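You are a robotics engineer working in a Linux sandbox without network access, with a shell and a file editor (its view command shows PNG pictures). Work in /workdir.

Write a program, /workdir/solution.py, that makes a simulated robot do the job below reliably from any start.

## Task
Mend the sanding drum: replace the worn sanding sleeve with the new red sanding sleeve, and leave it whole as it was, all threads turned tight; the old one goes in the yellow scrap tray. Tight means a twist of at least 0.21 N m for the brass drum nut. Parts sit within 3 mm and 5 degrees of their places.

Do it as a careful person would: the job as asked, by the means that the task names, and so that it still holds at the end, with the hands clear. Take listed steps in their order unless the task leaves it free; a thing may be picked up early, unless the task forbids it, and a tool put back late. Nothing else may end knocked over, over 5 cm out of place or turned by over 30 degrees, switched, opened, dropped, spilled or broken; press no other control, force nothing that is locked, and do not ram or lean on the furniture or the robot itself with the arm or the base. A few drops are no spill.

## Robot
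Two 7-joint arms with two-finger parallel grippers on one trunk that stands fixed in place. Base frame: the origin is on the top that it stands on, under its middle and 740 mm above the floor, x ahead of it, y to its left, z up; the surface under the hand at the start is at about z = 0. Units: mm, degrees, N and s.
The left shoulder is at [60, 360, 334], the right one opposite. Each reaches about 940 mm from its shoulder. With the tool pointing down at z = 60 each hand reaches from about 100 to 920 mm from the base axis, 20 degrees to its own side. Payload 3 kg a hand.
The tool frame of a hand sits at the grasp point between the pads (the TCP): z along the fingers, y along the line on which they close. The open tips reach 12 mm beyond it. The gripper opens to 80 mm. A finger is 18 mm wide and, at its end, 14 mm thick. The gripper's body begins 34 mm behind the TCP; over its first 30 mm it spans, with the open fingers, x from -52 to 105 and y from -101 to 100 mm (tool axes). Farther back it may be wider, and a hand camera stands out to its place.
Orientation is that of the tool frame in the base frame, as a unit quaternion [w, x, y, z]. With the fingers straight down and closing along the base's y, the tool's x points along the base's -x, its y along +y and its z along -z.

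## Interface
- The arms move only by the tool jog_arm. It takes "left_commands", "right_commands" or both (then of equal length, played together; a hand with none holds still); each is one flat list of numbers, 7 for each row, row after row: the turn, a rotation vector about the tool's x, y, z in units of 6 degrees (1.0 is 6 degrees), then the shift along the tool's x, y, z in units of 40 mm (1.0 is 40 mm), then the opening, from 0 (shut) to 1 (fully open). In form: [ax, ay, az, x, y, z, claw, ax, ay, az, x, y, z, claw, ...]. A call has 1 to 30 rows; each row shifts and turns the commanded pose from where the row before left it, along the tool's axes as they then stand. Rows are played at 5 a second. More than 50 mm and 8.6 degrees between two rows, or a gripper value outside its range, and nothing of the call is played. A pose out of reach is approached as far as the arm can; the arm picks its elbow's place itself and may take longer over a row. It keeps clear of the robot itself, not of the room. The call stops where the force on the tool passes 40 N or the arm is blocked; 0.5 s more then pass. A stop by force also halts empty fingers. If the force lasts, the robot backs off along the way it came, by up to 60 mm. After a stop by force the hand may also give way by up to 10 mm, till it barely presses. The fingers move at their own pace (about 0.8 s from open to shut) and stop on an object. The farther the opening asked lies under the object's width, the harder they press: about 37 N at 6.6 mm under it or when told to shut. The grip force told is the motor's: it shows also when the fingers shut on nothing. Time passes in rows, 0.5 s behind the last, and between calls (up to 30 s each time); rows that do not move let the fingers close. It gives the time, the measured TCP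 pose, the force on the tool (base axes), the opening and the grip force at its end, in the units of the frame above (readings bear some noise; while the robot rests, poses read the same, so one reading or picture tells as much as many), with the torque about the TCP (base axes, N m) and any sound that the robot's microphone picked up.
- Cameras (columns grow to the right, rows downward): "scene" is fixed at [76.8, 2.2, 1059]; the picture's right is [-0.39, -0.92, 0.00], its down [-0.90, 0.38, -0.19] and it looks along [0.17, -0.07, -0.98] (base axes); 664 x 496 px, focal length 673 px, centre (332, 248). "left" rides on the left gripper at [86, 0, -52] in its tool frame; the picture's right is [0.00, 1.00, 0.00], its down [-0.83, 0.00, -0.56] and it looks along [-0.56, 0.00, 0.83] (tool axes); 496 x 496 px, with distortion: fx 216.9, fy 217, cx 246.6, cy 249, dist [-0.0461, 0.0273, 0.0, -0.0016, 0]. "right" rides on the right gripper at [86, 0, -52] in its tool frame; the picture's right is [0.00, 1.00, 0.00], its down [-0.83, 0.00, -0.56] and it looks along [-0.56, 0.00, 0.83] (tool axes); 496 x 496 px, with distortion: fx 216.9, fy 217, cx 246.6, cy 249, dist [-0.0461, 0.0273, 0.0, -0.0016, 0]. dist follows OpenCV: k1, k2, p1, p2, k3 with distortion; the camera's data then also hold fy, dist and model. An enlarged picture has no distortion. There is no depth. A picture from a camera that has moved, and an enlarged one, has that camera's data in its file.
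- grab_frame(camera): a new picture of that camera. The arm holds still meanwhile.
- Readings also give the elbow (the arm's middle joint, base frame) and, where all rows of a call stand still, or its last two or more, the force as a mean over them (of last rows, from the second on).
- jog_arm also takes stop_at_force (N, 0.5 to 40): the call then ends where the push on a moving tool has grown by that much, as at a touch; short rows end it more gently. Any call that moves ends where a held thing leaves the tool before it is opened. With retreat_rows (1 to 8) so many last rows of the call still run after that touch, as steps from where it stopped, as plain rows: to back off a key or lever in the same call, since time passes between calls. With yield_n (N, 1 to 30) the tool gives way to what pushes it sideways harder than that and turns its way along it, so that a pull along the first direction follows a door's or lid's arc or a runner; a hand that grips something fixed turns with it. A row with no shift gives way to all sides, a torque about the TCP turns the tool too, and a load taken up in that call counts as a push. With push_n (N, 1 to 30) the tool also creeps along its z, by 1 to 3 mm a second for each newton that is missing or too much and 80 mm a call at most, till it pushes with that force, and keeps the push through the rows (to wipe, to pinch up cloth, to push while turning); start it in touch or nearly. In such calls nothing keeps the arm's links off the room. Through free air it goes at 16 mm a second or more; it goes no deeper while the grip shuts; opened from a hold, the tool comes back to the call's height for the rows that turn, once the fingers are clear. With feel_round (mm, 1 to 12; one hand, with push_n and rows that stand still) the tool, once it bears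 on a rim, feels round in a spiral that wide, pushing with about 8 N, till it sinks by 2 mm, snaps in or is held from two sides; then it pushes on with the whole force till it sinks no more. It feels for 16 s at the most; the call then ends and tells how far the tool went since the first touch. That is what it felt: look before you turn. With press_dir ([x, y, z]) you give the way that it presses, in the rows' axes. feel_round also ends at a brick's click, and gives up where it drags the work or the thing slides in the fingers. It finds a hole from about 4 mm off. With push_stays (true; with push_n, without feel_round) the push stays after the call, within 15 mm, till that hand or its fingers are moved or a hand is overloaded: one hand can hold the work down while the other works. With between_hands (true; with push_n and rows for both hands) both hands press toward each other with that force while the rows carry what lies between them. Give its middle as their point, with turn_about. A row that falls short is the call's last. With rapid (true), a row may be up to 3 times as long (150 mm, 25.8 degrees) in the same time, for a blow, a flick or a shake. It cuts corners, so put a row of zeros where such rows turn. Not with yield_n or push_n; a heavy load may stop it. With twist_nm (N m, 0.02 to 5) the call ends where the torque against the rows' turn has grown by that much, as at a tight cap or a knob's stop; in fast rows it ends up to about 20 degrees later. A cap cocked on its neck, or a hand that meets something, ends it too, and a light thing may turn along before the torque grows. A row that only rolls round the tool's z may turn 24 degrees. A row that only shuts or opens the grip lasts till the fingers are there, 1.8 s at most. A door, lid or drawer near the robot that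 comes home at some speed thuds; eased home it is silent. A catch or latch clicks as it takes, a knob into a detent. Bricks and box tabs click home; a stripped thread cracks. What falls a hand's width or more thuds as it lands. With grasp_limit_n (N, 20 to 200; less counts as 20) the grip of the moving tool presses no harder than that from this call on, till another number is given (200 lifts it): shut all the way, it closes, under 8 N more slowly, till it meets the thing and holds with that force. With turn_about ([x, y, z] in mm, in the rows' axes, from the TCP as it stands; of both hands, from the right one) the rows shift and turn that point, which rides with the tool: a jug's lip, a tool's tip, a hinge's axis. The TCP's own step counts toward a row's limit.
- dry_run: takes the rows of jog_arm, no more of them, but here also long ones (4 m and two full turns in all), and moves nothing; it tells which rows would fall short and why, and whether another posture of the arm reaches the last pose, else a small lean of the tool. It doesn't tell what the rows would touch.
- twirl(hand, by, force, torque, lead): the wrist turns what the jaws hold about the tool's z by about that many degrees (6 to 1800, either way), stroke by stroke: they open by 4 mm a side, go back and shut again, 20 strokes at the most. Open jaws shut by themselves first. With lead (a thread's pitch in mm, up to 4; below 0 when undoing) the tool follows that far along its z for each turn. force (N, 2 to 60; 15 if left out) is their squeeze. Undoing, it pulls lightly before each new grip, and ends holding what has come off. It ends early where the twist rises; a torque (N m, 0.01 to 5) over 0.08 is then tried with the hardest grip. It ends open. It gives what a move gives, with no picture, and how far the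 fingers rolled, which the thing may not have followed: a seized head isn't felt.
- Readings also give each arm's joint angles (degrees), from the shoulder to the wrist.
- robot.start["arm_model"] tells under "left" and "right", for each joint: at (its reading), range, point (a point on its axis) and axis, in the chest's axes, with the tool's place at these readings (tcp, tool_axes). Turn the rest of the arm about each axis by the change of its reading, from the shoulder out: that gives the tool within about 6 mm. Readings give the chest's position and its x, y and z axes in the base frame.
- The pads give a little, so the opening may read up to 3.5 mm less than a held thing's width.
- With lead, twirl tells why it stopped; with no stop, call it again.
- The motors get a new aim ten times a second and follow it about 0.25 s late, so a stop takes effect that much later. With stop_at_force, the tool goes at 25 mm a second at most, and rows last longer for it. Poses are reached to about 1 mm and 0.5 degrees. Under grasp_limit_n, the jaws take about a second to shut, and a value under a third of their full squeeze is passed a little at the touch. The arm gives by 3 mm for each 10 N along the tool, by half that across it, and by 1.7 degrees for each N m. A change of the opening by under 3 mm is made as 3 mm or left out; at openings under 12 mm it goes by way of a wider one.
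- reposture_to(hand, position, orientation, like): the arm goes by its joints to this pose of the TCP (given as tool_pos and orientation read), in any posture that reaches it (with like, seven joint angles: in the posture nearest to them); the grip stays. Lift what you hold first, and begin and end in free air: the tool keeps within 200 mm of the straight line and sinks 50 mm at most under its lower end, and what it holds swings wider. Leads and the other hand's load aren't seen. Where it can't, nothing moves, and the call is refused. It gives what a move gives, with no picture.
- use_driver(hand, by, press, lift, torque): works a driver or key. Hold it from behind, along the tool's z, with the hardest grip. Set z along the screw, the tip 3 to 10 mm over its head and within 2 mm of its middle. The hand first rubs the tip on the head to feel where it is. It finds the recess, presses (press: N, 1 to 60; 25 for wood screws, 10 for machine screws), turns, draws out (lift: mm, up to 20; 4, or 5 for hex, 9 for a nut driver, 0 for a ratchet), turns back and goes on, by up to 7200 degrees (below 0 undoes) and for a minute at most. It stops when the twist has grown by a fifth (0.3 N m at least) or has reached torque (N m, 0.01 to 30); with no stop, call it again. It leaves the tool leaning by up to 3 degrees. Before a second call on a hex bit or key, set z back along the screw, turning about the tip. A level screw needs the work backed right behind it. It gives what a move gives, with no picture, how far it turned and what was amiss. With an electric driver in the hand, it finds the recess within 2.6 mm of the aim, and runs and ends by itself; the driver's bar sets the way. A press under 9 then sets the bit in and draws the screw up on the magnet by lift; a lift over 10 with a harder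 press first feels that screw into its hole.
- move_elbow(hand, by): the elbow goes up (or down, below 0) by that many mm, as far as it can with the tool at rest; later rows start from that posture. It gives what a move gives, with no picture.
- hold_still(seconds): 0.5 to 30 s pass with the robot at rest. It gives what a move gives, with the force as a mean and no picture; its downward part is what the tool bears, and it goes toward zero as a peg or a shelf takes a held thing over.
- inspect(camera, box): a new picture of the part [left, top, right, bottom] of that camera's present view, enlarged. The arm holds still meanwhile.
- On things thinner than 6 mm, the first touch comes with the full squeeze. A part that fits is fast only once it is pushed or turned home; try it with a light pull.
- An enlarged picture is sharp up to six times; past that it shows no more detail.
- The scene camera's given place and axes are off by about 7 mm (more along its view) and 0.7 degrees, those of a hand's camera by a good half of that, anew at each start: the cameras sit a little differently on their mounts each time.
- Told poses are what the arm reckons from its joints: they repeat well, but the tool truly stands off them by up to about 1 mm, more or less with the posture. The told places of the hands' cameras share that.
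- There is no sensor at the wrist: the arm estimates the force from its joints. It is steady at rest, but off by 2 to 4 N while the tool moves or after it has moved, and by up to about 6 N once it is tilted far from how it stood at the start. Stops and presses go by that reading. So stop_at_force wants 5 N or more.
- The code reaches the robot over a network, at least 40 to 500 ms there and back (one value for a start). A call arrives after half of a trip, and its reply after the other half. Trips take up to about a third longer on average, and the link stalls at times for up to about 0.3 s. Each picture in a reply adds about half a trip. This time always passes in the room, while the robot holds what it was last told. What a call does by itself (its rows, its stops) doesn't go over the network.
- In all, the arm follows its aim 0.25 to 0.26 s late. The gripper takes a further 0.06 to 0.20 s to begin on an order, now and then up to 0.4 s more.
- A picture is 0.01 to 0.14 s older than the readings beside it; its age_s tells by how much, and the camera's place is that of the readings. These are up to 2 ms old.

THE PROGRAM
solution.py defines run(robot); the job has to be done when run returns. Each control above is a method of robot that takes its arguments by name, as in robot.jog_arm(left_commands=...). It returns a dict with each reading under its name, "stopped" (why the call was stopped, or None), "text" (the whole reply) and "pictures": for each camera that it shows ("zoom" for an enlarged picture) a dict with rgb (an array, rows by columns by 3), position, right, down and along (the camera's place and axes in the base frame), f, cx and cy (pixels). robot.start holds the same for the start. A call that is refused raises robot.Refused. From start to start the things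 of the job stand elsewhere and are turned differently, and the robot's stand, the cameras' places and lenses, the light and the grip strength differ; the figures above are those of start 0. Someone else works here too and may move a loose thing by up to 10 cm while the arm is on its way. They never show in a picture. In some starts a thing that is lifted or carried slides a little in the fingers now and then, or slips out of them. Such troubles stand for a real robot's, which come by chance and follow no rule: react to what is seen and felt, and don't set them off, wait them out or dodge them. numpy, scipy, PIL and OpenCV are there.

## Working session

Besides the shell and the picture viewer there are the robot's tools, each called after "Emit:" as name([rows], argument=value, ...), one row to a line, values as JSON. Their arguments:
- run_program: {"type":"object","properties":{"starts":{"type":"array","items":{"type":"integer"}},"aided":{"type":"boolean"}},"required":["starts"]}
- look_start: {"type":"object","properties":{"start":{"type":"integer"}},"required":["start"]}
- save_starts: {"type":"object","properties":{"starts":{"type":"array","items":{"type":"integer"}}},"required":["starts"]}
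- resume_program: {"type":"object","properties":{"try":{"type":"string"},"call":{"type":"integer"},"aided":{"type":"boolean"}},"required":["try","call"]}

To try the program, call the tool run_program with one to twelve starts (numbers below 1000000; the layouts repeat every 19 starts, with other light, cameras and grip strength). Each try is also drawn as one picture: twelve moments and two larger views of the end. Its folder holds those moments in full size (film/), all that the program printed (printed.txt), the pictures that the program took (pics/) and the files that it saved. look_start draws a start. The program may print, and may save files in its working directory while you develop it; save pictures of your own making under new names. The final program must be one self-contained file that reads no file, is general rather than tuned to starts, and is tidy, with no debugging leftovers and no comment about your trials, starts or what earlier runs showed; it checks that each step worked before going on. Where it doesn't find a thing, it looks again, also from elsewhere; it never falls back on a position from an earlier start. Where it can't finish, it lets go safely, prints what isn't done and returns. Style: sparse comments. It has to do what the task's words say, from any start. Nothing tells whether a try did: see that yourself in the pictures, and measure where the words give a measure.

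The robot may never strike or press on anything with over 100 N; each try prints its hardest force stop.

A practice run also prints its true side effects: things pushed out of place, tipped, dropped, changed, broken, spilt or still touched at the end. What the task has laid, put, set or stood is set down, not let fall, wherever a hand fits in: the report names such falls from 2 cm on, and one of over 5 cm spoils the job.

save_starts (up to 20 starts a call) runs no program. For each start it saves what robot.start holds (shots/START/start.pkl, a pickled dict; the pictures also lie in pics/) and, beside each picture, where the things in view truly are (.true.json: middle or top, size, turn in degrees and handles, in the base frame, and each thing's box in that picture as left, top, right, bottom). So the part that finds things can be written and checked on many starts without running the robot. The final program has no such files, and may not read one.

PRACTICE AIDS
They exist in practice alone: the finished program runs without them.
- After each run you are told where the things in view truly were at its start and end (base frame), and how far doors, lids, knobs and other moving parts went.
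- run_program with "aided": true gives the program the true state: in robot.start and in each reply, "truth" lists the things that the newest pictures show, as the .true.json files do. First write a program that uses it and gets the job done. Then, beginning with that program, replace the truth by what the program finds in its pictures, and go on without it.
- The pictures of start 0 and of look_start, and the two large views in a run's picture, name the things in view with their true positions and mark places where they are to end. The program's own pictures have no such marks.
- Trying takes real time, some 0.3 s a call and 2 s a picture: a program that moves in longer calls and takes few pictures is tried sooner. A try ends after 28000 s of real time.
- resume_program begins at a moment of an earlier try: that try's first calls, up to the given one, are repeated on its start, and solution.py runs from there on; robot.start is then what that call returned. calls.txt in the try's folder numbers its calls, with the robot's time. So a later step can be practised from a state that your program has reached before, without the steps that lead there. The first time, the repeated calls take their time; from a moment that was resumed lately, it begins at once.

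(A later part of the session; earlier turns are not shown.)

```bash
cd /workdir; sed -n 300,600p dev/d_job.py
```

```text
            arms = sorted(self.handiest(pose.top), key=lambda a: a is not prefer)
            arm, grasp, route = self.plan_grasp(part, pose, arms, blocked)
            arm.opening = grasp.opening
            self.travel(arm, route)
            pose = self.recheck(arm, part, pose)
            if pose is None:
                continue
            if not self.close_in(arm, part, pose, grasp):
                blocked.append(grasp.rot)
            elif self.grip(arm, part, pose, grasp):
                bench.loose.pop(part, None)
                return arm
            self.let_go(arm, grasp.opening)
        raise Trouble(f"the {part.name} could not be gripped")

    def let_go(self, arm, opening=None):
        arm.release(opening or arm.width + 16)
        arm.shift(-STANDOFF * arm.aim[1][:, 2], step=15)

    def check_grip(self, arm):
        """Measures how the held part sits in the fingers now."""
        part, pose = arm.part, arm.load
        view = arm.zoom(pose.middle(part) - 5 * UP, part.radius + 24)
        guesses = [Pose(pose.top - slide * UP, pose.axis) for slide in (0, 5, 10, 15, -5, -10)]
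        guesses += [arm.held.moved(arm.pos, arm.rot @ turn([0, tilt, 0])) for tilt in (-25, -12, 12, 25)]
        seen = search(part, view, guesses, 5, tries=5)
        held = seen.pose.seen_from(arm.pos, arm.rot)
        if seen.share > 0.5 and abs(held.middle(part)[1]) < 5 and held.axis @ arm.held.axis > 0:
            arm.held = held
        elif part is RED:
            raise Slipped(f"the {part.name} slipped out of the fingers")

    def lift(self, arm):
        part, bench = arm.part, self.bench
        if part is NUT and distance(arm.load.top[:2], bench.drum) < 3 and arm.load.tilt < 5:
            self.unscrew(arm)
        if part in bench.mounted:
            bench.mounted.remove(part)
        if arm.shift(25 * UP, step=5, stop_at_force=20):
            self.note(part, arm.load)
            self.let_go(arm)
            raise Trouble(f"the {part.name} is caught")

    def unscrew(self, arm):
        for attempt in range(8):
            start = arm.aim[0]
            if attempt or NUT not in self.bench.mounted:
                if not arm.shift(6 * UP, step=1.5, stop_at_force=8):
                    return
                arm.move(start)
            arm.twirl(-1080, 1.0)
            arm.jaws(0, grasp_limit_n=200)
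        self.let_go(arm)
        raise Trouble("the nut does not come off")

    def placings(self, arm, part, held, rot, spots):
        """Hand poses that set a held part level on one of the spots, the best first."""
        bench, axis = self.bench, rot @ held.axis
        level = UP * np.sign(axis[2]) if abs(axis[2]) > 0.7 else unit(axis * [1, 1, 0])
        rot = swing(axis, level) @ rot
        opening = min(2 * part.cylinders[0][0] + 16, 80)
        drop = (np.vstack([material(part, held), *finger_boxes(opening)]) @ rot[2]).min()
        options = []
        for spot in spots:
            floor = bench.floor(spot)
            room = bench.gap(material(part, resting(part, spot, level, floor), count=8), part)
            if room < 5 or not 330 < arm.reach(spot) < 700:
                continue
            path = np.linspace(at(bench.drum, 60), at(spot, 60), 12)
            over_things = sum(part_gap(path, other, pose) < 35 for other, pose in bench.loose.items() if other.reversible)
            for spin in range(0, 360, 30):
                spun = turn([0, 0, spin]) @ rot
                pos = at(spot - (spun @ held.middle(part))[:2], floor + 0.8 - drop)
                gap, wrist = bench.hand_gap(pos, spun, opening, part), arm.wrist_turn(pos, spun)
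                if gap > 3 and wrist < 140:
                    cost = distance(spot, bench.drum) / 30 + wrist / 60 + 10 * over_things - min(gap, room, 25)
                    options.append((cost, spot, pos, spun))
        return sorted(options, key=lambda option: option[0])

    def set_down(self, arm, spots):
        part, bench = arm.part, self.bench
        for _ in range(3):
            self.check_grip(arm)
            for _, spot, pos, rot in self.placings(arm, part, arm.held, arm.rot, spots)[:40]:
                route = self.route(arm, pos + 55 * UP, rot, [(pos, rot)])
                if route:
                    break
            else:
                break
            self.travel(arm, route)
            for force in (6, 10):
                arm.move(pos - 4 * UP, rot, step=4, stop_at_force=force)
                self.check_grip(arm)
                pose = arm.load
                if lowest(part, pose) < bench.floor(spot) + 5:
                    self.note(part, pose)
                    self.let_go(arm)
                    if self.look(arm, part, pose) is None:
                        self.find(part)
                    return
            arm.shift(55 * UP, step=15)
            spots = [other for other in spots if distance(other, spot) > 20]
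        raise Trouble(f"there is no room to set the {part.name} down")

    def board_spots(self):
        board = self.bench.board
        grid = MAP_GRID[::9, ::9].reshape(-1, 2)
        return list(grid[(board.outside(grid) < -38) & (self.bench.tray.outside(grid) > 20)])

    def park(self, arm):
        self.set_down(arm, self.board_spots())

    def scrap(self, arm):
        self.look_at_tray(arm)
        tray = self.bench.tray
        self.set_down(arm, [tray.middle + step for step in ((0, 0), (22, 0), (-22, 0), (0, 22), (0, -22))])
        self.look_at_tray(arm)
        if not self.is_scrapped():
            raise Trouble("the worn sleeve is not in the tray")

    def is_scrapped(self):
        pose = self.bench.loose.get(WORN)
        return bool(pose) and self.bench.tray.outside(pose.middle(WORN)) < -25 and lowest(WORN, pose) < TRAY_FLOOR_Z + 8

    def over_stud(self, arm, yaw, bottom):
        """The hand's pose that has the held part upright on the drum's axis, its bottom at that height."""
        rot = down(yaw) @ swing(arm.held.axis, -UP)
        return at(self.bench.drum, bottom) - rot @ arm.held.reversed(arm.part).top, rot

    def line_up(self, arm):
        """Brings the held part over the stud; gives the yaw for that."""
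        part, bench = arm.part, self.bench
        for _ in range(4):
            easy = arm.easy_yaw(bench.drum)
            yaw = np.clip(arm.split(arm.pos, arm.rot)[1], easy - 60, easy + 60)
            height = STUD_Z + 24 + material(part, arm.held)[:, 2].max()
            self.go(arm, at(bench.drum, max(height, 195)) - 70 * down(yaw)[:, 0], down(yaw))
            if self.look_at_drum(arm):
                break
        else:
            raise Trouble("the drum does not stand still")
        self.check_grip(arm)
        for offset in (0, 30, -30, 60, -60, 90, -90, 120, -120, 150, -150, 180):
            seat = self.over_stud(arm, yaw + offset, part.seat_z - part.height + 10)
            if bench.hand_gap(*seat, arm.width + 16) > 1 and arm.wrist_turn(*seat) < 140:
                route = self.route(arm, *self.over_stud(arm, yaw + offset, STUD_Z + 22), [seat])
                if route:
                    self.travel(arm, route)
                    return yaw + offset
        raise Trouble(f"the {part.name} cannot be brought over the drum")

    def install(self, arm):
        part, bench = arm.part, self.bench
        self.check_grip(arm)
        if arm.held.axis[2] > 0.5:
            arm = self.hand_over(arm)
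        entry = CORE_Z if part is RED else STUD_Z
        for miss in ((0, 0), (0, 0), (1, 0), (-1, 0), (0, 1), (0, -1)):
            yaw = self.line_up(arm)
            self.check_grip(arm)
            bench.drum = bench.drum + miss
            arm.move(*self.over_stud(arm, yaw, STUD_Z + 17))
            arm.move(*self.over_stud(arm, yaw, entry - 7), step=2.5, stop_at_force=7)
            self.check_grip(arm)
            bottom = arm.load.reversed(part).top
            if bottom[2] < entry - 3.5 and distance(bottom[:2], bench.drum) < 4:
                break
            arm.shift(20 * UP, step=5)
        else:
            raise Trouble(f"the {part.name} does not go onto the drum")
        rest = 5 if part is NUT else bottom[2] - (part.seat_z - part.height) + 1
        while rest > 0 and bench.hand_gap(arm.pos - rest * UP, arm.rot, arm.width + 4) < 2:
            rest -= 1
        arm.shift(-rest * UP, step=3, stop_at_force=15 if part is RED else 8)
        self.let_go(arm, arm.width + 22)
        self.last_seen[part] = at(bench.drum, part.seat_z)
        low, high = (-2, 13) if part is NUT else (-2, 2)
        if not low < self.height_on_drum(arm, part) - part.seat_z < high:
            raise Trouble(f"the {part.name} does not sit in its place")
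        if part is not NUT:
            del bench.loose[part]
            bench.mounted.append(part)

    def height_on_drum(self, arm, part):
        """The height of a part's top if it sits square on the drum's axis."""
        drum = self.bench.drum
        self.go(arm, at(drum, 185), down(arm.easy_yaw(drum)))
        pose = self.look(arm, part, upright(drum, part.seat_z + 4 * (part is NUT)))
        if pose is None:
            self.bench.loose.pop(part, None)
        return pose.top[2] if pose and distance(pose.top[:2], drum) < 2.5 and pose.tilt < 6 else math.inf

    def hand_over(self, giver):
        raise Trouble("no handover")

    def tighten(self, arm):
        self.install(arm)
        arm = next(a for a in self.arms if distance(a.pos[:2], self.bench.drum) < 10)
        for _ in range(3):
            top = self.bench.loose[NUT].top[2]
            arm.opening = 50
            grasp = Grasp(arm.aim[1], -UP, NUT.grip_depth, 2 * NUT.radius, 50)
            if not self.close_in(arm, NUT, upright(self.bench.drum, top), grasp):
                break
            tight = any("rose to the torque" in arm.twirl(720, TIGHTENING_NM) for _ in range(5))
            self.let_go(arm, 50)
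            height = self.height_on_drum(arm, NUT)
            if tight and abs(height - NUT.seat_z) < 2:
                del self.bench.loose[NUT]
                self.bench.mounted.append(NUT)
                return
            if tight or height == math.inf:
                break
        raise Trouble("the nut did not run home on its thread")

    def transfer(self, part, put, prefer=None):
        """Takes a part and puts it in its new place, picking it up again if it gets away."""
        for attempt in range(6, -1, -1):
            try:
                arm = self.take(part, prefer)
                self.lift(arm)
                return put(arm)
            except Slipped:
                self.after_slip()
                if put == self.park and self.lies_aside(part):
                    return None
            except Trouble:
                self.empty_hands()
                if not attempt:
                    raise
        raise Trouble(f"the {part.name} keeps slipping away")

    def after_slip(self):
        for arm in self.arms:
            if arm.part:
                self.last_seen[arm.part] = arm.pos
                if arm.part in self.bench.mounted:
                    self.bench.mounted.remove(arm.part)
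                arm.release(60 + 20 * arm.part.reversible)
                arm.call("hold_still", seconds=2)

    def lies_aside(self, part):
        self.find(part)
        place = self.bench.loose[part].top
        return place[2] < 70 and self.bench.tray.outside(place) > 20

    def empty_hands(self):
        for arm in self.arms:
            try:
                if arm.part:
                    self.park(arm)
            except Slipped:
                self.after_slip()

    def parker(self, part):
        """The arm that has the best place to put the part aside."""
        held = Pose(np.array([0, 0, -part.grip_depth]), -UP)
        costs = [min([option[0] for option in self.placings(arm, part, held, down(0), self.board_spots())], default=99)
                 + 4 * (arm.pos[2] > 350) for arm in self.arms]
        return self.arms[int(np.argmin(costs))]

    def prepare(self):
        self.survey()
        for arm in reversed(self.arms):
            if not (self.calibrate(arm) or self.calibrate(arm)):
                raise Trouble(f"the {arm.side} camera gives no steady view of the drum")

    def steps(self):
        return [("find the parts", self.prepare),
                ("take the nut off", lambda: self.transfer(NUT, self.park, self.parker(NUT))),
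                ("take the washer off", lambda: self.transfer(WASHER, self.park, self.parker(WASHER))),
                ("put the worn sleeve in the tray",
                 lambda: self.transfer(WORN, self.scrap, self.handiest(self.bench.tray.middle)[0])),
                ("fit the red sleeve", lambda: self.transfer(RED, self.install)),
                ("fit the washer", lambda: self.transfer(WASHER, self.install)),
                ("fit and tighten the nut", lambda: self.transfer(NUT, self.tighten))]


def run(robot):
    mender = Mender(robot)
    steps = mender.steps()
    try:
        while steps:
            steps[0][1]()
            steps.pop(0)
        print("The drum has its red sleeve, the nut is tight and the worn sleeve is in the tray.")
    except (Trouble, robot.Refused) as trouble:
        print(f"Stopped: {trouble}. Not done: {', '.join(name for name, _ in steps)}.")
    for arm in mender.arms:
        mender.rest(arm)
```

```bash
cd /workdir; wc runs/012_start0/log.txt; cut -c1-230 runs/012_start0/log.txt | head -150
```

```text
  299  6590 39576 runs/012_start0/log.txt
> survey n None dry None
  @2 r jog_a p [ 469.3 -360.7  400.2] F [-0.2  0.1  0.2] w 80.00 ff 0.10 N[316,-39,131]t0 W[316,-39,117]t0 O[316,-39,85]t0 R[198,-227,37]t0 
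  @6 l jog_a p [259.8 200.3 399.2] F [-0.8 -0.1  0.1] w 80.00 ff 0.10 N[316,-39,131]t0 W[316,-39,117]t0 O[316,-39,85]t0 R[198,-227,37]t0 
  S 1 spot_drum drum share 0.87 top [315.4 -44.  143.9] tilt 0.00
  @10 l jog_a p [469.5 360.  399.8] F [-0.4  0.5  0.1] w 80.00 ff 0.00 N[316,-39,131]t0 W[316,-39,117]t0 O[316,-39,85]t0 R[198,-227,37]t0 
  @13 r jog_a p [ 260.  -130.6  400. ] F [-0.5 -0.4 -0.1] w 80.00 ff 0.10 N[316,-39,131]t0 W[316,-39,117]t0 O[316,-39,85]t0 R[198,-227,37]t0 
  S 3 examine red sleeve share 0.99 top [ 199.3 -225.7   64.9] tilt 0.40 err [1.5 1.3 2.9] truetilt 0
  S 4 examine blue sleeve share 0.97 top [ 352.3 -269.4   66.5] tilt 0.20 err [2.3 0.6 4.5] truetilt 0
> calibrate right n 9 dry 4
  @22 r jog_a p [307.6  26.  214.7] F [-1.1  1.6 -0.2] w 80.00 ff 0.00 N[316,-39,131]t0 W[316,-39,117]t0 O[316,-39,85]t0 R[198,-227,37]t0 
  S 5 calibrate drum share 0.91 top [312.  -39.7 146. ] tilt 0.00
  @27 r jog_a p [315.  -44.2 185.2] F [0.8 0.9 0.8] w 80.00 ff 0.10 N[316,-39,131]t0 W[316,-39,117]t0 O[316,-39,85]t0 R[198,-227,37]t0 
  S 6 calibrate drum share 0.87 top [315.6 -35.9 146. ] tilt 0.00
  @34 r jog_a p [315.5 -43.9 185.3] F [-0.4  1.8  0.3] w 80.00 ff 0.00 N[316,-39,131]t0 W[316,-39,117]t0 O[316,-39,85]t0 R[198,-227,37]t0 
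  S 7 calibrate drum share 0.89 top [315.7 -43.1 146.3] tilt 0.00
  @37 r jog_a p [345.4 -40.4 270.5] F [-0.7  1.4  0. ] w 80.00 ff 0.10 N[316,-39,131]t0 W[316,-39,117]t0 O[316,-39,85]t0 R[198,-227,37]t0 
  S 8 calibrate drum share 0.90 top [315.4 -43.2 146.6] tilt 0.00
  CAL True [ 87.1  -2.2 -47.1] [315.6 -39.5] N[316,-39,131]t0 W[316,-39,117]t0 O[316,-39,85]t0 R[198,-227,37]t0
> calibrate left n 17 dry 8
  @45 r jog_a p [ 470.7 -359.7  400. ] F [0.5 1.6 0.5] w 80.00 ff 0.00 N[316,-39,131]t0 W[316,-39,117]t0 O[316,-39,85]t0 R[198,-227,37]t0 
  @50 l jog_a p [ 300.2 -107.7  214.8] F [-0.7  0.5 -0.1] w 80.00 ff 0.00 N[316,-39,131]t0 W[316,-39,117]t0 O[316,-39,85]t0 R[198,-227,37]t0 
  S 9 calibrate drum share 0.94 top [312.6 -37.9 143.9] tilt 0.00
  @54 l jog_a p [314.9 -39.9 185.4] F [-1.   1.   0.4] w 80.00 ff 0.10 N[316,-39,131]t0 W[316,-39,117]t0 O[316,-39,85]t0 R[198,-227,37]t0 
  S 10 calibrate drum share 0.87 top [316.6 -35.  144.2] tilt 0.00
  @62 l jog_a p [315.2 -39.3 185. ] F [-0.1  0.6 -0.6] w 80.00 ff 0.00 N[316,-39,131]t0 W[316,-39,117]t0 O[316,-39,85]t0 R[198,-227,37]t0 
  S 11 calibrate drum share 0.87 top [315.5 -42.5 143.8] tilt 0.00
  @65 l jog_a p [285.4 -33.8 270.6] F [-0.7  1.5 -0.9] w 80.00 ff 0.00 N[316,-39,131]t0 W[316,-39,117]t0 O[316,-39,85]t0 R[198,-227,37]t0 
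  S 12 calibrate drum share 0.86 top [315.4 -43.3 143.4] tilt 0.00
  CAL True [ 85.7   3.3 -48.6] [315.9 -38.7] N[316,-39,131]t0 W[316,-39,117]t0 O[316,-39,85]t0 R[198,-227,37]t0
> transfer nut  n 26 dry 13
> plan_grasp nut  n 26 dry 13
  PLAN left lean/yaw [0. 0. 0.] -105.00 axis [ 0.  0. -1.] depth 3.50 open 51.20 route 3
  @73 l jog_a p [316.2 -38.7 182. ] F [-1.1  0.6  0. ] w 51.00 ff 0.00 N[316,-39,131]t0 W[316,-39,117]t0 O[316,-39,85]t0 R[198,-227,37]t0 
  S 13 look_at_drum drum share 0.88 top [316. -39. 141.] tilt 0.00
  @75 l jog_a p [315.1 -38.6 172.5] F [ 0.8 -1.   1.2] w 51.00 ff 0.00 N[316,-39,131]t0 W[316,-39,117]t0 O[316,-39,85]t0 R[198,-227,37]t0 
  @78 l jog_a stop_at_f=8 p [315.6 -39.1 136.5] F [-1.2 -0.1 -0.2] w 51.00 ff 0.00 N[316,-39,131]t0 W[316,-39,117]t0 O[316,-39,85]t0 R[198,-227,37]t0 
  @79 l jog_a grasp_lim=200 p [315.8 -39.2 136.5] F [-0.7  0.   0.8] w 29.30 ff 36.90 N[316,-39,131]t0 W[316,-39,117]t0 O[316,-39,85]t0 R[198,-227,37]t0 
  @81 l hold_ seconds=0.5 p [315.8 -39.2 136.5] F [ 0.4 -0.7  0.1] w 29.30 ff 36.80 N[316,-39,131]t0 W[316,-39,117]t0 O[316,-39,85]t0 R[198,-227,37]t0 
> lift left n 32 dry 14
  @149 l twirl by=-1080 force=20 torque=1.0 lead=-1.25 p [315.9 -39.  139.3] F [-0.4  0.  -1.8] w 45.80 ff 0.00 N[316,-39,134]t0 W[316,-39,117]t0 O[316,-39,85]t0 R[198,-227,37]t0 fingers rolled: -870.0|strokes: 6
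  @151 l jog_a grasp_lim=200 p [315.9 -39.  139.3] F [-0.4  0.1 -1.6] w 28.70 ff 37.10 N[316,-39,134]t0 W[316,-39,117]t0 O[316,-39,85]t0 R[198,-227,37]t0 
  @152 l jog_a stop_at_f=8 p [315.9 -39.  139.3] F [-0.4 -0.1 -1.9] w 28.70 ff 37.50 N[316,-39,134]t0 W[316,-39,117]t0 O[316,-39,85]t0 R[198,-227,37]t0 stopped in row 3 (left hand): the force on the tool changed by as much as was 
  @154 l jog_a p [315.9 -39.  139.3] F [-0.3 -0.1 -1.7] w 28.70 ff 37.30 N[316,-39,134]t0 W[316,-39,117]t0 O[316,-39,85]t0 R[198,-227,37]t0 
  @228 l twirl by=-1080 force=20 torque=1.0 lead=-1.25 p [316.5 -38.5 141.8] F [-1.1  0.  -1.5] w 44.70 ff 0.10 N[316,-38,138]t0 W[316,-38,117]t0 O[316,-38,85]t0 R[198,-227,37]t0 fingers rolled: -890.0|strokes: 6
  @230 l jog_a grasp_lim=200 p [316.5 -38.5 141.7] F [-1.1  0.  -1.5] w 28.70 ff 36.50 N[316,-38,138]t0 W[316,-38,117]t0 O[316,-38,85]t0 R[198,-227,37]t0 
  @232 l jog_a stop_at_f=8 p [316.5 -38.5 141.7] F [-1.   0.2 -1.4] w 28.70 ff 36.60 N[316,-38,138]t0 W[316,-38,117]t0 O[316,-38,85]t0 R[198,-227,37]t0 stopped in row 4 (left hand): the force on the tool changed by as much as was 
  @233 l jog_a p [316.5 -38.5 141.7] F [-1.1  0.  -1.4] w 28.70 ff 36.70 N[316,-38,138]t0 W[316,-38,117]t0 O[316,-38,85]t0 R[198,-227,37]t0 
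  @278 l twirl by=-1080 force=20 torque=1.0 lead=-1.25 p [316.  -38.1 147.9] F [-0.6  0.6 -1.4] w 28.70 ff 18.20 N[316,-38,144]t0 W[316,-38,117]t0 O[316,-38,85]t0 R[198,-227,37]t0 fingers rolled: -540.0|strokes: 4|stopped: it has 
  @279 l jog_a grasp_lim=200 p [316.  -38.  147.7] F [-0.6  0.5 -1.3] w 28.70 ff 36.40 N[316,-38,144]t0 W[316,-38,117]t0 O[316,-38,85]t0 R[198,-227,37]t0 
  @281 l jog_a stop_at_f=8 p [316.1 -37.8 153.7] F [-0.6  1.4 -1.2] w 28.70 ff 36.80 N[316,-38,150]t0 W[316,-38,117]t0 O[316,-38,85]t0 R[198,-227,37]t0 
  @283 l jog_a stop_at_f=20 p [316.1 -37.9 179.2] F [ 0.1  0.3 -0.5] w 28.70 ff 36.60 N[316,-38,175]t0 W[316,-38,117]t0 O[316,-38,85]t0 R[198,-227,37]t0 
> set_down left  n 44 dry 14
  S 14 check_grip nut share 0.98 top [315.7 -38.1 183.9] tilt 0.40 err [-0.3 -0.1  0.4] truetilt 0
  @291 l jog_a p [330.3 105.4  80.4] F [-0.8  0.6 -0.9] w 28.70 ff 36.00 N[330,106,76]t0 W[316,-38,117]t0 O[316,-38,85]t0 R[198,-227,37]t0 
  @295 l jog_a stop_at_f=6 p [331.1 105.   24.9] F [ 1.1  0.4 -1. ] w 28.70 ff 36.00 N[331,106,21]t0 W[316,-38,117]t0 O[316,-38,85]t0 R[198,-227,37]t0 stops so far: 1, the hardest at 43 N|stopped in row 15 (left hand): the force o
  S 15 check_grip nut share 0.66 top [331.1 105.   29.5] tilt 0.20 err [ 0.1 -1.   0. ] truetilt 0
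  @297 l jog_a p [331.1 105.   24.8] F [ 0.2  1.2 -0.1] w 44.70 ff 0.10 N[331,106,21]t0 W[316,-38,117]t0 O[316,-38,85]t0 R[198,-227,37]t0 stops so far: 1, the hardest at 43 N
  @299 l jog_a p [330.9 105.5  69.7] F [ 0.3 -0.9 -1.9] w 44.70 ff 0.00 N[331,106,21]t0 W[316,-38,117]t0 O[316,-38,85]t0 R[198,-227,37]t0 stops so far: 1, the hardest at 43 N
  S 16 look nut share 0.97 top [330.9 105.7  29.6] tilt 0.90 err [-0.2 -0.3  0.1] truetilt 0
> transfer washer  n 51 dry 15
> plan_grasp washer  n 51 dry 15
  PLAN left lean/yaw [0. 0. 0.] -105.00 axis [ 0.  0. -1.] depth -3.80 open 43.00 route 3
  @304 l jog_a p [315.7 -39.1 171.3] F [-1.1  0.4 -0.3] w 44.70 ff 0.00 N[331,106,21]t0 W[316,-38,117]t0 O[316,-38,85]t0 R[198,-227,37]t0 stops so far: 1, the hardest at 43 N
  S 17 look_at_drum drum share 0.84 top [315.9 -38.5 141. ] tilt 0.00
  @306 l jog_a p [316.  -38.6 162.5] F [ 0.5  0.5 -0.5] w 44.70 ff 0.00 N[331,106,21]t0 W[316,-38,117]t0 O[316,-38,85]t0 R[198,-227,37]t0 stops so far: 1, the hardest at 43 N
  @308 l jog_a stop_at_f=8 p [316.1 -39.1 126.6] F [-0.9  0.7 -1.1] w 44.70 ff 0.10 N[331,106,21]t0 W[316,-38,117]t0 O[316,-38,85]t0 R[198,-227,37]t0 stops so far: 1, the hardest at 43 N
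  @310 l jog_a grasp_lim=200 p [316.3 -38.7 126.5] F [-0.8  1.3 -1.4] w 20.60 ff 37.00 N[331,106,21]t0 W[316,-38,117]t0 O[316,-38,85]t0 R[198,-227,37]t0 stops so far: 1, the hardest at 43 N
  @311 l hold_ seconds=0.5 p [316.3 -38.7 126.5] F [-0.8  0.9 -1.5] w 20.60 ff 36.90 N[331,106,21]t0 W[316,-38,117]t0 O[316,-38,85]t0 R[198,-227,37]t0 stops so far: 1, the hardest at 43 N
> lift left n 57 dry 16
  @313 l jog_a stop_at_f=20 p [316.  -38.4 151.5] F [ 0.1  0.6 -1.6] w 20.60 ff 37.20 N[331,106,21]t0 W[316,-38,142]t0 O[316,-38,85]t0 R[198,-227,37]t0 stops so far: 1, the hardest at 43 N
> set_down left  n 58 dry 16
  S 18 check_grip washer share 0.94 top [316.1 -38.2 148. ] tilt 0.10 err [ 0.1 -0.2  0. ] truetilt 0
  @321 l jog_a p [383.9  51.8  83. ] F [ 0.8 -0.4  0. ] w 20.00 ff 37.20 N[331,106,21]t0 W[384,52,73]t1 O[316,-38,85]t0 R[198,-227,37]t0 stops so far: 1, the hardest at 43 N
  @325 l jog_a stop_at_f=6 p [384.2  51.8  27.4] F [-1.4  1.3  0.7] w 20.00 ff 37.20 N[331,106,21]t0 W[384,52,18]t0 O[316,-38,85]t0 R[198,-227,37]t0 stops so far: 1, the hardest at 43 N|stopped in row 15 (left hand): the force on 
  S 19 check_grip washer share 0.92 top [384.8  51.9  23.6] tilt 0.30 err [ 0.9  0.  -0.4] truetilt 0
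  @327 l jog_a p [384.2  51.8  27.4] F [-1.4  1.   0. ] w 36.00 ff 0.10 N[331,106,21]t0 W[384,52,18]t0 O[316,-38,85]t0 R[198,-227,37]t0 stops so far: 1, the hardest at 43 N
  @328 l jog_a p [383.9  52.1  72.7] F [-1.   0.3 -0.8] w 36.00 ff 0.10 N[331,106,21]t0 W[384,52,18]t0 O[316,-38,85]t0 R[198,-227,37]t0 stops so far: 1, the hardest at 43 N
  S 20 look washer share 0.88 top [385.1  52.4  23.2] tilt 0.10 err [ 1.1  0.4 -0.8] truetilt 0
> transfer worn sleeve  n 65 dry 17
> plan_grasp worn sleeve  n 65 dry 17
  @333 l jog_a p [470.8 360.9 399.6] F [-0.3  0.   1.2] w 36.00 ff 0.10 N[331,106,21]t0 W[384,52,18]t0 O[316,-38,85]t0 R[198,-227,37]t0 stops so far: 1, the hardest at 43 N
  PLAN right lean/yaw [0. 0. 0.] 90.00 axis [ 0.  0. -1.] depth 0.00 open 76.00 route 3
  @338 r jog_a p [314.9 -38.1 156.2] F [-0.6  0.8  1.7] w 76.00 ff 0.00 N[331,106,21]t0 W[384,52,18]t0 O[316,-38,85]t0 R[198,-227,37]t0 stops so far: 1, the hardest at 43 N
  S 21 look_at_drum drum share 0.82 top [315.7 -38.4 141. ] tilt 0.00
  @339 r jog_a p [314.8 -38.  146.2] F [-1.1  0.7  1.1] w 76.00 ff 0.10 N[331,106,21]t0 W[384,52,18]t0 O[316,-38,85]t0 R[198,-227,37]t0 stops so far: 1, the hardest at 43 N
  @342 r jog_a stop_at_f=8 p [315.7 -37.9 110.3] F [-0.8  0.5 -0.6] w 76.00 ff 0.00 N[331,106,21]t0 W[384,52,18]t0 O[316,-38,85]t0 R[198,-227,37]t0 stops so far: 1, the hardest at 43 N
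  @344 r jog_a grasp_lim=22 p [315.3 -38.  110.3] F [-0.5  0.8 -1.1] w 52.50 ff 21.00 N[331,106,21]t0 W[384,52,18]t0 O[316,-38,85]t0 R[198,-227,37]t0 stops so far: 1, the hardest at 43 N
  @346 r hold_ seconds=0.5 p [315.3 -38.  110.3] F [-0.8  0.7 -1. ] w 52.50 ff 20.80 N[331,106,21]t0 W[384,52,18]t0 O[316,-38,85]t0 R[198,-227,37]t0 stops so far: 1, the hardest at 43 N
> lift right n 72 dry 19
  @348 r jog_a stop_at_f=20 p [315.3 -38.5 136.1] F [ 0.5  0.9 -0.3] w 52.50 ff 21.00 N[331,106,21]t0 W[384,52,18]t0 O[315,-39,111]t0 R[198,-227,37]t0 stops so far: 1, the hardest at 43 N
> look_at_tray right n 73 dry 19
  @352 r jog_a p [292.5 241.8 260.1] F [ 0.1  0.3 -0.4] w 52.50 ff 20.50 N[331,106,21]t0 W[384,52,18]t0 O[293,242,235]t1 R[198,-227,37]t0 stops so far: 1, the hardest at 43 N
> set_down right  n 75 dry 20
  S 23 check_grip worn sleeve share 0.91 top [292.7 240.8 260.6] tilt 0.60 err [-0.2 -0.9  0.6] truetilt 1
  @357 r jog_a p [308.9 205.5 121.2] F [-1.2  1.3  0.7] w 52.50 ff 21.00 N[331,106,21]t0 W[384,52,18]t0 O[310,206,96]t0 R[198,-227,37]t0 stops so far: 1, the hardest at 43 N
  @361 r jog_a stop_at_f=6 p [309.2 206.   66.5] F [-1.4  1.   0.3] w 52.50 ff 20.30 N[331,106,21]t0 W[384,52,18]t0 O[310,206,41]t0 R[198,-227,37]t0 stops so far: 1, the hardest at 43 N|stopped in row 15 (right hand): the force on
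  S 24 check_grip worn sleeve share 0.97 top [309.9 205.3  67. ] tilt 0.20 err [-0.2 -0.8  1. ] truetilt 0
  @363 r jog_a p [309.2 205.1  66.7] F [-0.9  1.2 -0.2] w 68.70 ff 0.10 N[331,106,21]t0 W[384,52,18]t0 O[310,206,41]t0 R[198,-227,37]t0 stops so far: 1, the hardest at 43 N
  @365 r jog_a p [309.4 205.3 111.4] F [0.3 1.  0.2] w 68.70 ff 0.10 N[331,106,21]t0 W[384,52,18]t0 O[310,206,41]t0 R[198,-227,37]t0 stops so far: 1, the hardest at 43 N
  S 25 look worn sleeve share 0.98 top [309.9 205.4  67.1] tilt 0.10 err [-0.1 -0.7  1.1] truetilt 0
> look_at_tray right n 82 dry 21
  @369 r jog_a p [292.3 246.6 260.6] F [-0.3  0.   1.4] w 68.70 ff 0.00 N[331,106,21]t0 W[384,52,18]t0 O[310,206,41]t0 R[198,-227,37]t0 stops so far: 1, the hardest at 43 N
> transfer red sleeve  n 84 dry 22
> plan_grasp red sleeve  n 84 dry 22
  @374 r jog_a p [ 468.4 -359.7  400.8] F [-1.4  0.8  0.3] w 68.70 ff 0.00 N[331,106,21]t0 W[384,52,18]t0 O[310,206,41]t0 R[198,-227,37]t0 stops so far: 1, the hardest at 43 N
  PLAN left lean/yaw [-0.1 -0.4  0. ] -114.68 axis [ 0.  0. -1.] depth 3.00 open 76.00 route 3
  @380 l jog_a p [ 198.9 -226.9  109.2] F [-1.1 -0.5  0.8] w 76.00 ff 0.00 N[331,106,21]t0 W[384,52,18]t0 O[310,206,41]t0 R[198,-227,37]t0 stops so far: 1, the hardest at 43 N
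  S 27 look red sleeve share 0.99 top [ 196.9 -229.    62.8] tilt 0.40 err [-1.  -1.8  0.8] truetilt 0
  @382 l jog_a p [ 197.7 -228.6   94.6] F [-1.   0.9 -0.9] w 76.00 ff 0.00 N[331,106,21]t0 W[384,52,18]t0 O[310,206,41]t0 R[198,-227,37]t0 stops so far: 1, the hardest at 43 N
  @384 l jog_a stop_at_f=8 p [ 197.3 -228.8   58.6] F [ 0.1 -0.7 -1.6] w 76.00 ff 0.10 N[331,106,21]t0 W[384,52,18]t0 O[310,206,41]t0 R[198,-227,37]t0 stops so far: 1, the hardest at 43 N
  @387 l jog_a grasp_lim=22 p [ 197.3 -228.8   58.7] F [ 0.1 -0.9 -1.3] w 52.20 ff 6.40 N[331,106,21]t0 W[384,52,18]t0 O[310,206,41]t0 R[198,-227,37]t0 stops so far: 1, the hardest at 43 N
  @388 l hold_ seconds=0.5 p [ 197.3 -228.7   58.7] F [ 0.  -0.8 -1.3] w 52.20 ff 5.70 N[331,106,21]t0 W[384,52,18]t0 O[310,206,41]t0 R[198,-227,37]t0 stops so far: 1, the hardest at 43 N
> lift left n 91 dry 24
  @390 l jog_a stop_at_f=20 p [ 197.3 -228.1   83.7] F [-0.3  0.5 -1.8] w 52.20 ff 6.40 N[331,106,21]t0 W[384,52,18]t0 O[310,206,41]t0 R[198,-227,62]t0 stops so far: 1, the hardest at 43 N
> install left n 92 dry 24
  S 28 check_grip red sleeve share 0.70 top [ 196.5 -229.8   86.6] tilt 1.10 err [-1.3 -2.4 -0.4] truetilt 0
> line_up left n 93 dry 24
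  @394 l jog_a p [ 286.4 -101.3  212.2] F [0.4 0.2 0.5] w 52.20 ff 6.40 N[331,106,21]t0 W[384,52,18]t0 O[310,206,41]t0 R[287,-100,191]t0 stops so far: 1, the hardest at 43 N
  S 29 look_at_drum drum share 0.54 top [315.8 -38.6 141. ] tilt 0.00
  @398 l jog_a p [315.1 -38.1 299.6] F [-0.7  0.7 -1.1] w 52.20 ff 6.10 N[331,106,21]t0 W[384,52,18]t0 O[310,206,41]t0 R[316,-36,278]t0 stops so far: 1, the hardest at 43 N
  S 31 spot_drum drum share 0.73 top [316.  -40.4 133.4] tilt 0.00
  @402 l jog_a p [ 300.6 -109.   212.2] F [-0.2 -0.5  0.6] w 52.20 ff 6.10 N[331,106,21]t0 W[384,52,18]t0 O[310,206,41]t0 R[301,-107,191]t0 stops so far: 1, the hardest at 43 N
  S 32 look_at_drum drum share 0.65 top [315.3 -39.1 139.5] tilt 0.00
  S 33 check_grip red sleeve share 0.79 top [ 300.4 -109.7  215. ] tilt 0.60 err [-0.7 -3.  -1. ] truetilt 0
  @406 l jog_a p [315.4 -38.6 209.7] F [1.4 0.  1. ] w 52.20 ff 5.70 N[331,106,21]t0 W[384,52,18]t0 O[310,206,41]t0 R[316,-37,188]t0 stops so far: 1, the hardest at 43 N
  S 34 check_grip red sleeve share 0.71 top [315.2 -37.2 213.9] tilt 0.90 err [-1.   0.1  0.9] truetilt 0
  @407 l jog_a p [315.6 -40.7 204.5] F [ 0.2 -0.3  0.8] w 52.20 ff 6.30 N[331,106,21]t0 W[384,52,18]t0 O[310,206,41]t0 R[316,-39,183]t0 stops so far: 1, the hardest at 43 N
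  @413 l jog_a stop_at_f=7 p [315.4 -40.9 149.2] F [-0.6 -0.3 -0.4] w 52.20 ff 6.80 N[331,106,21]t0 W[384,52,18]t0 O[310,206,41]t0 R[316,-39,128]t1 stops so far: 1, the hardest at 43 N
  S 35 check_grip red sleeve share 0.80 top [315.1 -41.9 152.3] tilt 0.60 err [-0.8 -2.7 -0.7] truetilt 1
  @417 l jog_a stop_at_f=15 p [315.8 -41.4 109.6] F [-1.8  0.4 -0.4] w 52.80 ff 9.50 N[331,106,21]t0 W[384,52,18]t0 O[310,206,41]t0 R[317,-38,90]t1 stops so far: 1, the hardest at 43 N
  @419 l jog_a p [315.8 -41.4 109.2] F [-0.6  1.3 -0.5] w 75.10 ff 0.00 N[331,106,21]t0 W[384,52,18]t0 O[310,206,41]t0 R[316,-39,85]t0 stops so far: 1, the hardest at 43 N
  @420 l jog_a p [315.7 -40.5 154.8] F [-0.7  0.7 -0.8] w 75.10 ff 0.00 N[331,106,21]t0 W[384,52,18]t0 O[310,206,41]t0 R[316,-39,85]t0 stops so far: 1, the hardest at 43 N
  @422 l jog_a p [315.6 -39.  185.1] F [-1.1  0.2 -0.6] w 75.10 ff 0.10 N[331,106,21]t0 W[384,52,18]t0 O[310,206,41]t0 R[316,-39,85]t0 stops so far: 1, the hardest at 43 N
  S 36 look red sleeve share 0.96 top [316.1 -39.5 110.4] tilt 1.20 err [0.1 0.  0.4] truetilt 0
> transfer washer  n 111 dry 29
> plan_grasp washer  n 111 dry 29
  @428 l jog_a p [470.5 360.8 400.6] F [-0.6 -0.7 -0.8] w 75.10 ff 0.20 N[331,106,21]t0 W[384,52,18]t0 O[310,206,41]t0 R[316,-39,85]t0 stops so far: 1, the hardest at 43 N
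  PLAN right lean/yaw [0. 0. 0.] 15.00 axis [ 0.  0. -1.] depth -3.80 open 43.00 route 3
  @433 r jog_a p [384.1  51.9  72.6] F [0.4 0.6 0.3] w 44.70 ff 0.00 N[331,106,21]t0 W[389,99,18]t0 O[310,206,41]t0 R[316,-39,85]t0 stops so far: 1, the hardest at 43 N
  S 37 look washer share 0.17 top [386.2  56.7  41.5] tilt 12.30 err [ -4.  -42.7  17.6] truetilt 0
> find washer n 114 dry 31
  @438 r jog_a p [359.7  52.4 299.1] F [-0.7  1.3 -0.6] w 44.70 ff 0.10 N[331,106,21]t0 W[389,99,18]t0 O[310,206,41]t0 R[316,-39,85]t0 stops so far: 1, the hardest at 43 N
  S 39 examine washer share 0.86 top [388.3  98.6  22.1] tilt 0.20 err [-0.7 -0.5 -1.9] truetilt 0
> plan_grasp washer  n 117 dry 32
  @445 r jog_a p [ 470.3 -360.6  399.5] F [-0.5  1.9 -0.2] w 44.70 ff 0.10 N[331,106,21]t0 W[389,99,18]t0 O[310,206,41]t0 R[316,-39,85]t0 stops so far: 1, the hardest at 43 N
  PLAN left lean/yaw [-0.1 -0.2  0. ] -15.83 axis [ 0.  0. -1.] depth -3.80 open 43.00 route 3
  @450 l jog_a p [387.4  98.1  71.4] F [-1.2  0.5 -0.7] w 42.90 ff 0.10 N[331,106,21]t0 W[389,99,18]t0 O[310,206,41]t0 R[316,-39,85]t0 stops so far: 1, the hardest at 43 N
  S 40 look washer share 0.85 top [389.7  98.1  23.4] tilt 0.10 err [ 0.7 -0.9 -0.6] truetilt 0
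  @452 l jog_a p [389.4  97.5  64. ] F [-0.3 -0.1  0.2] w 42.90 ff 0.10 N[331,106,21]t0 W[389,99,18]t0 O[310,206,41]t0 R[316,-39,85]t0 stops so far: 1, the hardest at 43 N
  @454 l jog_a stop_at_f=8 p [389.3  97.6  27.5] F [-1.7  0.6 -0.5] w 42.90 ff 0.10 N[331,106,21]t0 W[389,99,18]t0 O[310,206,41]t0 R[316,-39,85]t0 stops so far: 1, the hardest at 43 N
```

```bash
cd /workdir; sed -e 's/stops so far: [0-9]*, the hardest at [0-9]* N//' -e 's/ O\[[^ ]* R\[[^ ]*//' runs/012_start0/log.txt | cut -c1-300 | sed -n 150,240p
```

```text
  @454 l jog_a stop_at_f=8 p [389.3  97.6  27.5] F [-1.7  0.6 -0.5] w 42.90 ff 0.10 N[331,106,21]t0 W[389,99,18]t0 
  @456 l jog_a grasp_lim=200 p [389.2  97.7  27.4] F [-1.5  1.  -0.8] w 21.20 ff 36.80 N[331,106,21]t0 W[389,98,18]t0 
  @458 l hold_ seconds=0.5 p [389.2  97.7  27.4] F [-1.5  0.9 -0.7] w 21.20 ff 36.90 N[331,106,21]t0 W[389,98,18]t0 
> lift left n 124 dry 34
  @460 l jog_a stop_at_f=20 p [389.   97.7  53.3] F [ 0.6 -0.1 -1.1] w 21.20 ff 37.60 N[331,106,21]t0 W[389,98,44]t0 
> install left n 125 dry 34
  S 41 check_grip washer share 0.92 top [389.   97.7  49.6] tilt 1.00 err [ 0.1 -0.2 -0.4] truetilt 0
> line_up left n 126 dry 34
  @465 l jog_a p [366.9 -86.4 195.3] F [ 0.3  0.7 -1.9] w 21.20 ff 36.50 N[331,106,21]t0 W[366,-86,186]t0 
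  S 42 look_at_drum drum share 0.87 top [316.1 -39.7 141.8] tilt 0.00
  S 43 check_grip washer share 0.93 top [366.5 -86.1 192. ] tilt 0.30 err [-0.5 -1.1  0. ] truetilt 0
  @469 l jog_a p [315.5 -39.3 178.8] F [ 0.8  0.3 -1. ] w 21.20 ff 36.60 N[331,106,21]t0 W[315,-39,169]t0 
  S 44 check_grip washer share 0.92 top [315.3 -39.2 175.3] tilt 0.30 err [ 0.3 -0.2  0.3] truetilt 0
  @471 l jog_a p [316.6 -39.4 174.4] F [ 1.4  0.  -1.1] w 21.20 ff 37.30 N[331,106,21]t0 W[316,-39,165]t0 
  @474 l jog_a stop_at_f=7 p [316.5 -39.8 155.4] F [-0.1  0.1 -0.3] w 21.20 ff 36.70 N[331,106,21]t0 W[316,-39,146]t0 |stopped in row 10 (left hand): the force on the tool changed by as much a
  S 45 check_grip washer share 0.94 top [316.3 -39.7 151.9] tilt 0.00 err [ 0.3 -0.7 -0.1] truetilt 0
  @476 l jog_a p [316.6 -39.5 175.5] F [-1.  -0.9 -0.8] w 21.20 ff 37.50 N[331,106,21]t0 W[316,-39,166]t0 
> line_up left n 135 dry 36
  @478 l jog_a p [368.  -86.2 195.2] F [-1.1  0.4 -1.8] w 21.20 ff 36.60 N[331,106,21]t0 W[368,-86,186]t1 
  S 46 look_at_drum drum share 0.92 top [316.1 -39.3 141. ] tilt 0.00
  S 47 check_grip washer share 0.93 top [367.7 -86.  191.8] tilt 0.80 err [-0.4  0.1 -0.2] truetilt 1
  @482 l jog_a p [316.3 -39.5 179. ] F [-0.3  0.2 -0.4] w 21.20 ff 36.40 N[331,106,21]t0 W[316,-39,169]t0 
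  S 48 check_grip washer share 0.94 top [316.1 -39.4 175.5] tilt 0.40 err [ 0.1 -0.4  0.5] truetilt 0
  @484 l jog_a p [316.6 -39.9 173.5] F [-0.7  0.8 -0.3] w 21.20 ff 36.70 N[331,106,21]t0 W[316,-39,164]t0 
  @487 l jog_a stop_at_f=7 p [316.  -40.  150.2] F [-0.7  0.6 -1.1] w 21.20 ff 36.90 N[331,106,21]t0 W[316,-39,140]t0 
  S 49 check_grip washer share 0.93 top [315.8 -39.8 146.7] tilt 0.10 err [-0.2 -0.8  0.7] truetilt 0
  @490 l jog_a stop_at_f=8 p [316.1 -39.9 126.6] F [-0.7  1.5  1.5] w 21.20 ff 36.80 N[331,106,21]t0 W[316,-39,117]t0 
  @492 l jog_a p [316.3 -40.  126.6] F [-0.6  1.9  2.5] w 42.90 ff 0.20 N[331,106,21]t0 W[316,-39,117]t0 
  @493 l jog_a p [315.8 -39.4 170.6] F [-0.2 -0.5 -0.5] w 43.20 ff 0.00 N[331,106,21]t0 W[316,-39,117]t0 
  @497 l jog_a p [315.9 -39.3 185. ] F [-0.3 -1.3 -0.8] w 43.20 ff 0.10 N[331,106,21]t0 W[316,-39,117]t0 
  S 50 look washer share 0.88 top [315.7 -39.9 122.5] tilt 0.40 err [-0.2 -0.9 -0.5] truetilt 0
> transfer nut  n 148 dry 39
> plan_grasp nut  n 148 dry 39
  @502 l jog_a p [470.2 360.6 399.5] F [ 0.5 -0.6 -0.1] w 43.20 ff 0.00 N[331,106,21]t0 W[316,-39,117]t0 
  PLAN right lean/yaw [0. 0. 0.] 105.00 axis [ 0.  0. -1.] depth 3.50 open 51.20 route 3
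  @507 r jog_a p [329.9 106.2  71. ] F [-1.3  1.4  1. ] w 51.60 ff 0.10 N[331,106,21]t0 W[316,-39,117]t0 
  S 51 look nut share 0.96 top [330.7 104.8  30.1] tilt 0.70 err [-0.4 -1.2  0.6] truetilt 0
  @509 r jog_a p [329.9 105.5  62.3] F [-0.8  0.3  0.9] w 51.60 ff 0.10 N[331,106,21]t0 W[316,-39,117]t0 
  @512 r jog_a stop_at_f=8 p [330.3 106.2  26.1] F [-1.5  1.3  0.3] w 51.60 ff 0.10 N[331,106,21]t0 W[316,-39,117]t0 
  @514 r jog_a grasp_lim=200 p [330.1 106.1  26.1] F [-1.8  1.4  0.4] w 29.30 ff 37.20 N[331,106,21]t0 W[316,-39,117]t0 
  @515 r hold_ seconds=0.5 p [330.1 106.1  26.1] F [-1.7  1.4  0.3] w 29.30 ff 37.20 N[331,106,21]t0 W[316,-39,117]t0 
> lift right n 155 dry 41
  @517 r jog_a stop_at_f=20 p [329.9 106.2  51.2] F [-1.2  1.2 -0.6] w 29.30 ff 36.60 N[331,106,46]t0 W[316,-39,117]t0 
> install right n 156 dry 41
  S 52 check_grip nut share 0.98 top [330.4 104.2  55.3] tilt 0.30 err [-0.7 -1.8  0.8] truetilt 0
> line_up right n 157 dry 41
  @521 r jog_a p [297.9  28.2 195. ] F [-0.3  0.5 -1. ] w 29.30 ff 36.70 N[298,28,190]t0 W[316,-39,117]t0 
  S 53 look_at_drum drum share 0.91 top [315.5 -40.1 140.2] tilt 0.00
  S 54 check_grip nut share 0.97 top [298.2  26.8 198.8] tilt 0.10 err [ 0.2 -1.2  0.3] truetilt 0
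  @525 r jog_a p [315.2 -39.1 176.5] F [-0.7  1.6 -1. ] w 29.30 ff 36.90 N[316,-39,171]t0 W[316,-39,117]t0 
  S 55 check_grip nut share 0.98 top [315.6 -40.6 180.3] tilt 0.30 err [-0.5 -1.6  0.8] truetilt 0
  @527 r jog_a p [315.  -38.9 171. ] F [-0.3  1.8  0. ] w 29.30 ff 36.80 N[316,-39,165]t0 W[316,-39,117]t0 
  @530 r jog_a stop_at_f=7 p [315.2 -38.6 147.4] F [-0.4  1.  -0.7] w 29.30 ff 37.20 N[316,-39,142]t0 W[316,-39,117]t0 
  S 56 check_grip nut share 0.96 top [315.5 -40.  151.2] tilt 0.50 err [-0.5 -0.9  0.7] truetilt 0
  @532 r jog_a stop_at_f=8 p [315.4 -38.4 144.7] F [-0.7  0.9  1. ] w 29.30 ff 36.00 N[316,-39,139]t0 W[316,-39,117]t0 |stopped in row 2 (right hand): the force on the tool changed by as much a
  @534 r jog_a p [315.4 -38.4 144.6] F [-0.9  0.6  0.7] w 51.30 ff 0.10 N[316,-39,139]t0 W[316,-39,117]t0 
  @535 r jog_a p [315.1 -38.5 190. ] F [ 0.5  0.8 -0.5] w 51.30 ff 0.20 N[316,-39,139]t0 W[316,-39,117]t0 
  @537 r jog_a p [315.4 -39.7 184.3] F [-1.1  0.7  0.8] w 51.30 ff 0.00 N[316,-39,139]t0 W[316,-39,117]t0 
  S 57 look nut share 0.97 top [315.7 -40.1 148.5] tilt 0.40 err [-0.3 -1.1  1. ] truetilt 0
  @539 r jog_a p [315.4 -39.9 181.1] F [-0.7  1.1  1.5] w 51.30 ff 0.00 N[316,-39,139]t0 W[316,-39,117]t0 
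  @542 r jog_a stop_at_f=8 p [314.9 -40.  145.1] F [-0.9  0.5  0.8] w 51.30 ff 0.10 N[316,-39,139]t0 W[316,-39,117]t0 
  @586 r twirl by=720 force=20 torque=0.4 lead=1.25 p [316.6 -37.7 142.2] F [-1.5  1.  -0.3] w 44.70 ff 0.00 N[316,-39,136]t0 W[316,-39,117]t0 |fingers rolled: 720.0|strokes: 5
  @640 r twirl by=720 force=20 torque=0.4 lead=1.25 p [313.3 -43.  141.7] F [-0.2  1.1 -0.3] w 44.90 ff 0.10 N[313,-43,134]t0 W[313,-44,117]t0 |fingers rolled: 720.0|strokes: 5
  @692 r twirl by=720 force=20 torque=0.4 lead=1.25 p [312.9 -43.8 137.8] F [-0.5  2.  -0.3] w 44.70 ff 0.10 N[313,-43,132]t0 W[313,-44,117]t0 |fingers rolled: 720.0|strokes: 5
  @731 r twirl by=720 force=20 torque=0.4 lead=1.25 p [313.  -43.4 138.3] F [-1.4  1.6 -0.8] w 44.70 ff 0.10 N[313,-43,131]t0 W[313,-44,117]t0 |fingers rolled: 262.0|strokes: 4|stopped: the twist at the wrist rose to the torque asked for
  @733 r jog_a p [313.  -43.4 138.3] F [-1.4  1.6 -0.8] w 49.60 ff 0.00 N[313,-43,131]t0 W[313,-44,117]t0 
  @734 r jog_a p [312.2 -43.4 183.5] F [-0.7  0.7 -0.1] w 49.60 ff 0.10 N[313,-43,131]t0 W[313,-44,117]t0 
  @738 r jog_a p [315.5 -40.2 184.2] F [-0.5  1.2  0.6] w 49.60 ff 0.10 N[313,-43,131]t0 W[313,-44,117]t0 
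  S 58 look nut share 0.96 top [312.4 -44.1 140.8] tilt 0.30 err [-0.6 -1.1  1.3] truetilt 0
> plan_grasp nut  n 180 dry 45
  @743 r jog_a p [ 470.9 -360.9  399.7] F [ 0.5  0.6 -0.3] w 49.60 ff 0.10 N[313,-43,131]t0 W[313,-44,117]t0 
  PLAN left lean/yaw [0.3 0.1 0. ] -100.01 axis [ 0.  0. -1.] depth 3.50 open 51.20 route 3
  @748 l jog_a p [311.8 -44.5 182.2] F [ 0.   0.7 -1. ] w 51.00 ff 0.10 N[313,-43,131]t0 W[313,-44,117]t0 
  S 59 look nut share 0.94 top [312.5 -43.4 140.4] tilt 0.50 err [-0.5 -0.3  0.9] truetilt 0
  @750 l jog_a p [312.7 -43.  172.4] F [0.8 0.4 1.4] w 51.00 ff 0.10 N[313,-43,131]t0 W[313,-44,117]t0 
  @753 l jog_a stop_at_f=8 p [312.4 -43.2 136.6] F [-0.9 -0.3 -1.2] w 51.00 ff 0.00 N[313,-43,131]t0 W[313,-44,117]t0 
  @754 l jog_a grasp_lim=200 p [312.7 -43.2 136.8] F [-0.8 -0.1  0.3] w 28.70 ff 37.00 N[313,-43,131]t0 W[313,-44,117]t0 
  @756 l hold_ seconds=0.5 p [312.7 -43.2 136.8] F [ 0.2 -1.4 -1.1] w 28.70 ff 37.10 N[313,-43,131]t0 W[313,-44,117]t0 
> lift left n 187 dry 47
  @757 l jog_a stop_at_f=20 p [311.1 -42.1 139. ] F [-5.8  6.4  5.1] w 28.70 ff 37.50 N[311,-42,131]t0 W[311,-42,117]t0 |stopped in row 4 (left hand): the force on the tool changed by as much as
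  @760 l jog_a p [311.2 -42.2 139. ] F [-0.6  0.7  0.3] w 44.70 ff 0.00 N[311,-42,131]t0 W[311,-42,117]t0 
  @761 l jog_a p [312.8 -43.6 182.2] F [ 0.  -0.4 -0.2] w 44.70 ff 0.10 N[311,-42,131]t0 W[311,-42,117]t0 
! lift Trouble the nut is caught
> plan_grasp nut  n 190 dry 47
  PLAN left lean/yaw [0.3 0.2 0. ] -114.70 axis [ 0.  0. -1.] depth 3.50 open 51.20 route 3
  @764 l jog_a p [311.  -41.8 183.3] F [-0.2  0.2  0. ] w 51.60 ff 0.00 N[311,-42,131]t0 W[311,-42,117]t0 
  S 60 look nut share 0.94 top [311.6 -41.5 140.3] tilt 0.40 err [0.5 0.5 0.8] truetilt 0
  @766 l jog_a p [311.4 -41.  172.8] F [-0.1  0.9  1.7] w 51.60 ff 0.10 N[311,-42,131]t0 W[311,-42,117]t0 
  @768 l jog_a stop_at_f=8 p [311.8 -41.  136.6] F [ 0.3 -0.3  0.2] w 51.60 ff 0.00 N[311,-42,131]t0 W[311,-42,117]t0 
  @770 l jog_a grasp_lim=200 p [311.8 -40.9 136.7] F [ 1.3 -0.7  0.2] w 29.30 ff 36.80 N[311,-42,131]t0 W[311,-42,117]t0 
  @772 l hold_ seconds=0.5 p [311.8 -40.9 136.7] F [ 1.3 -1.1  0.3] w 29.30 ff 37.20 N[311,-42,131]t0 W[311,-42,117]t0 
```

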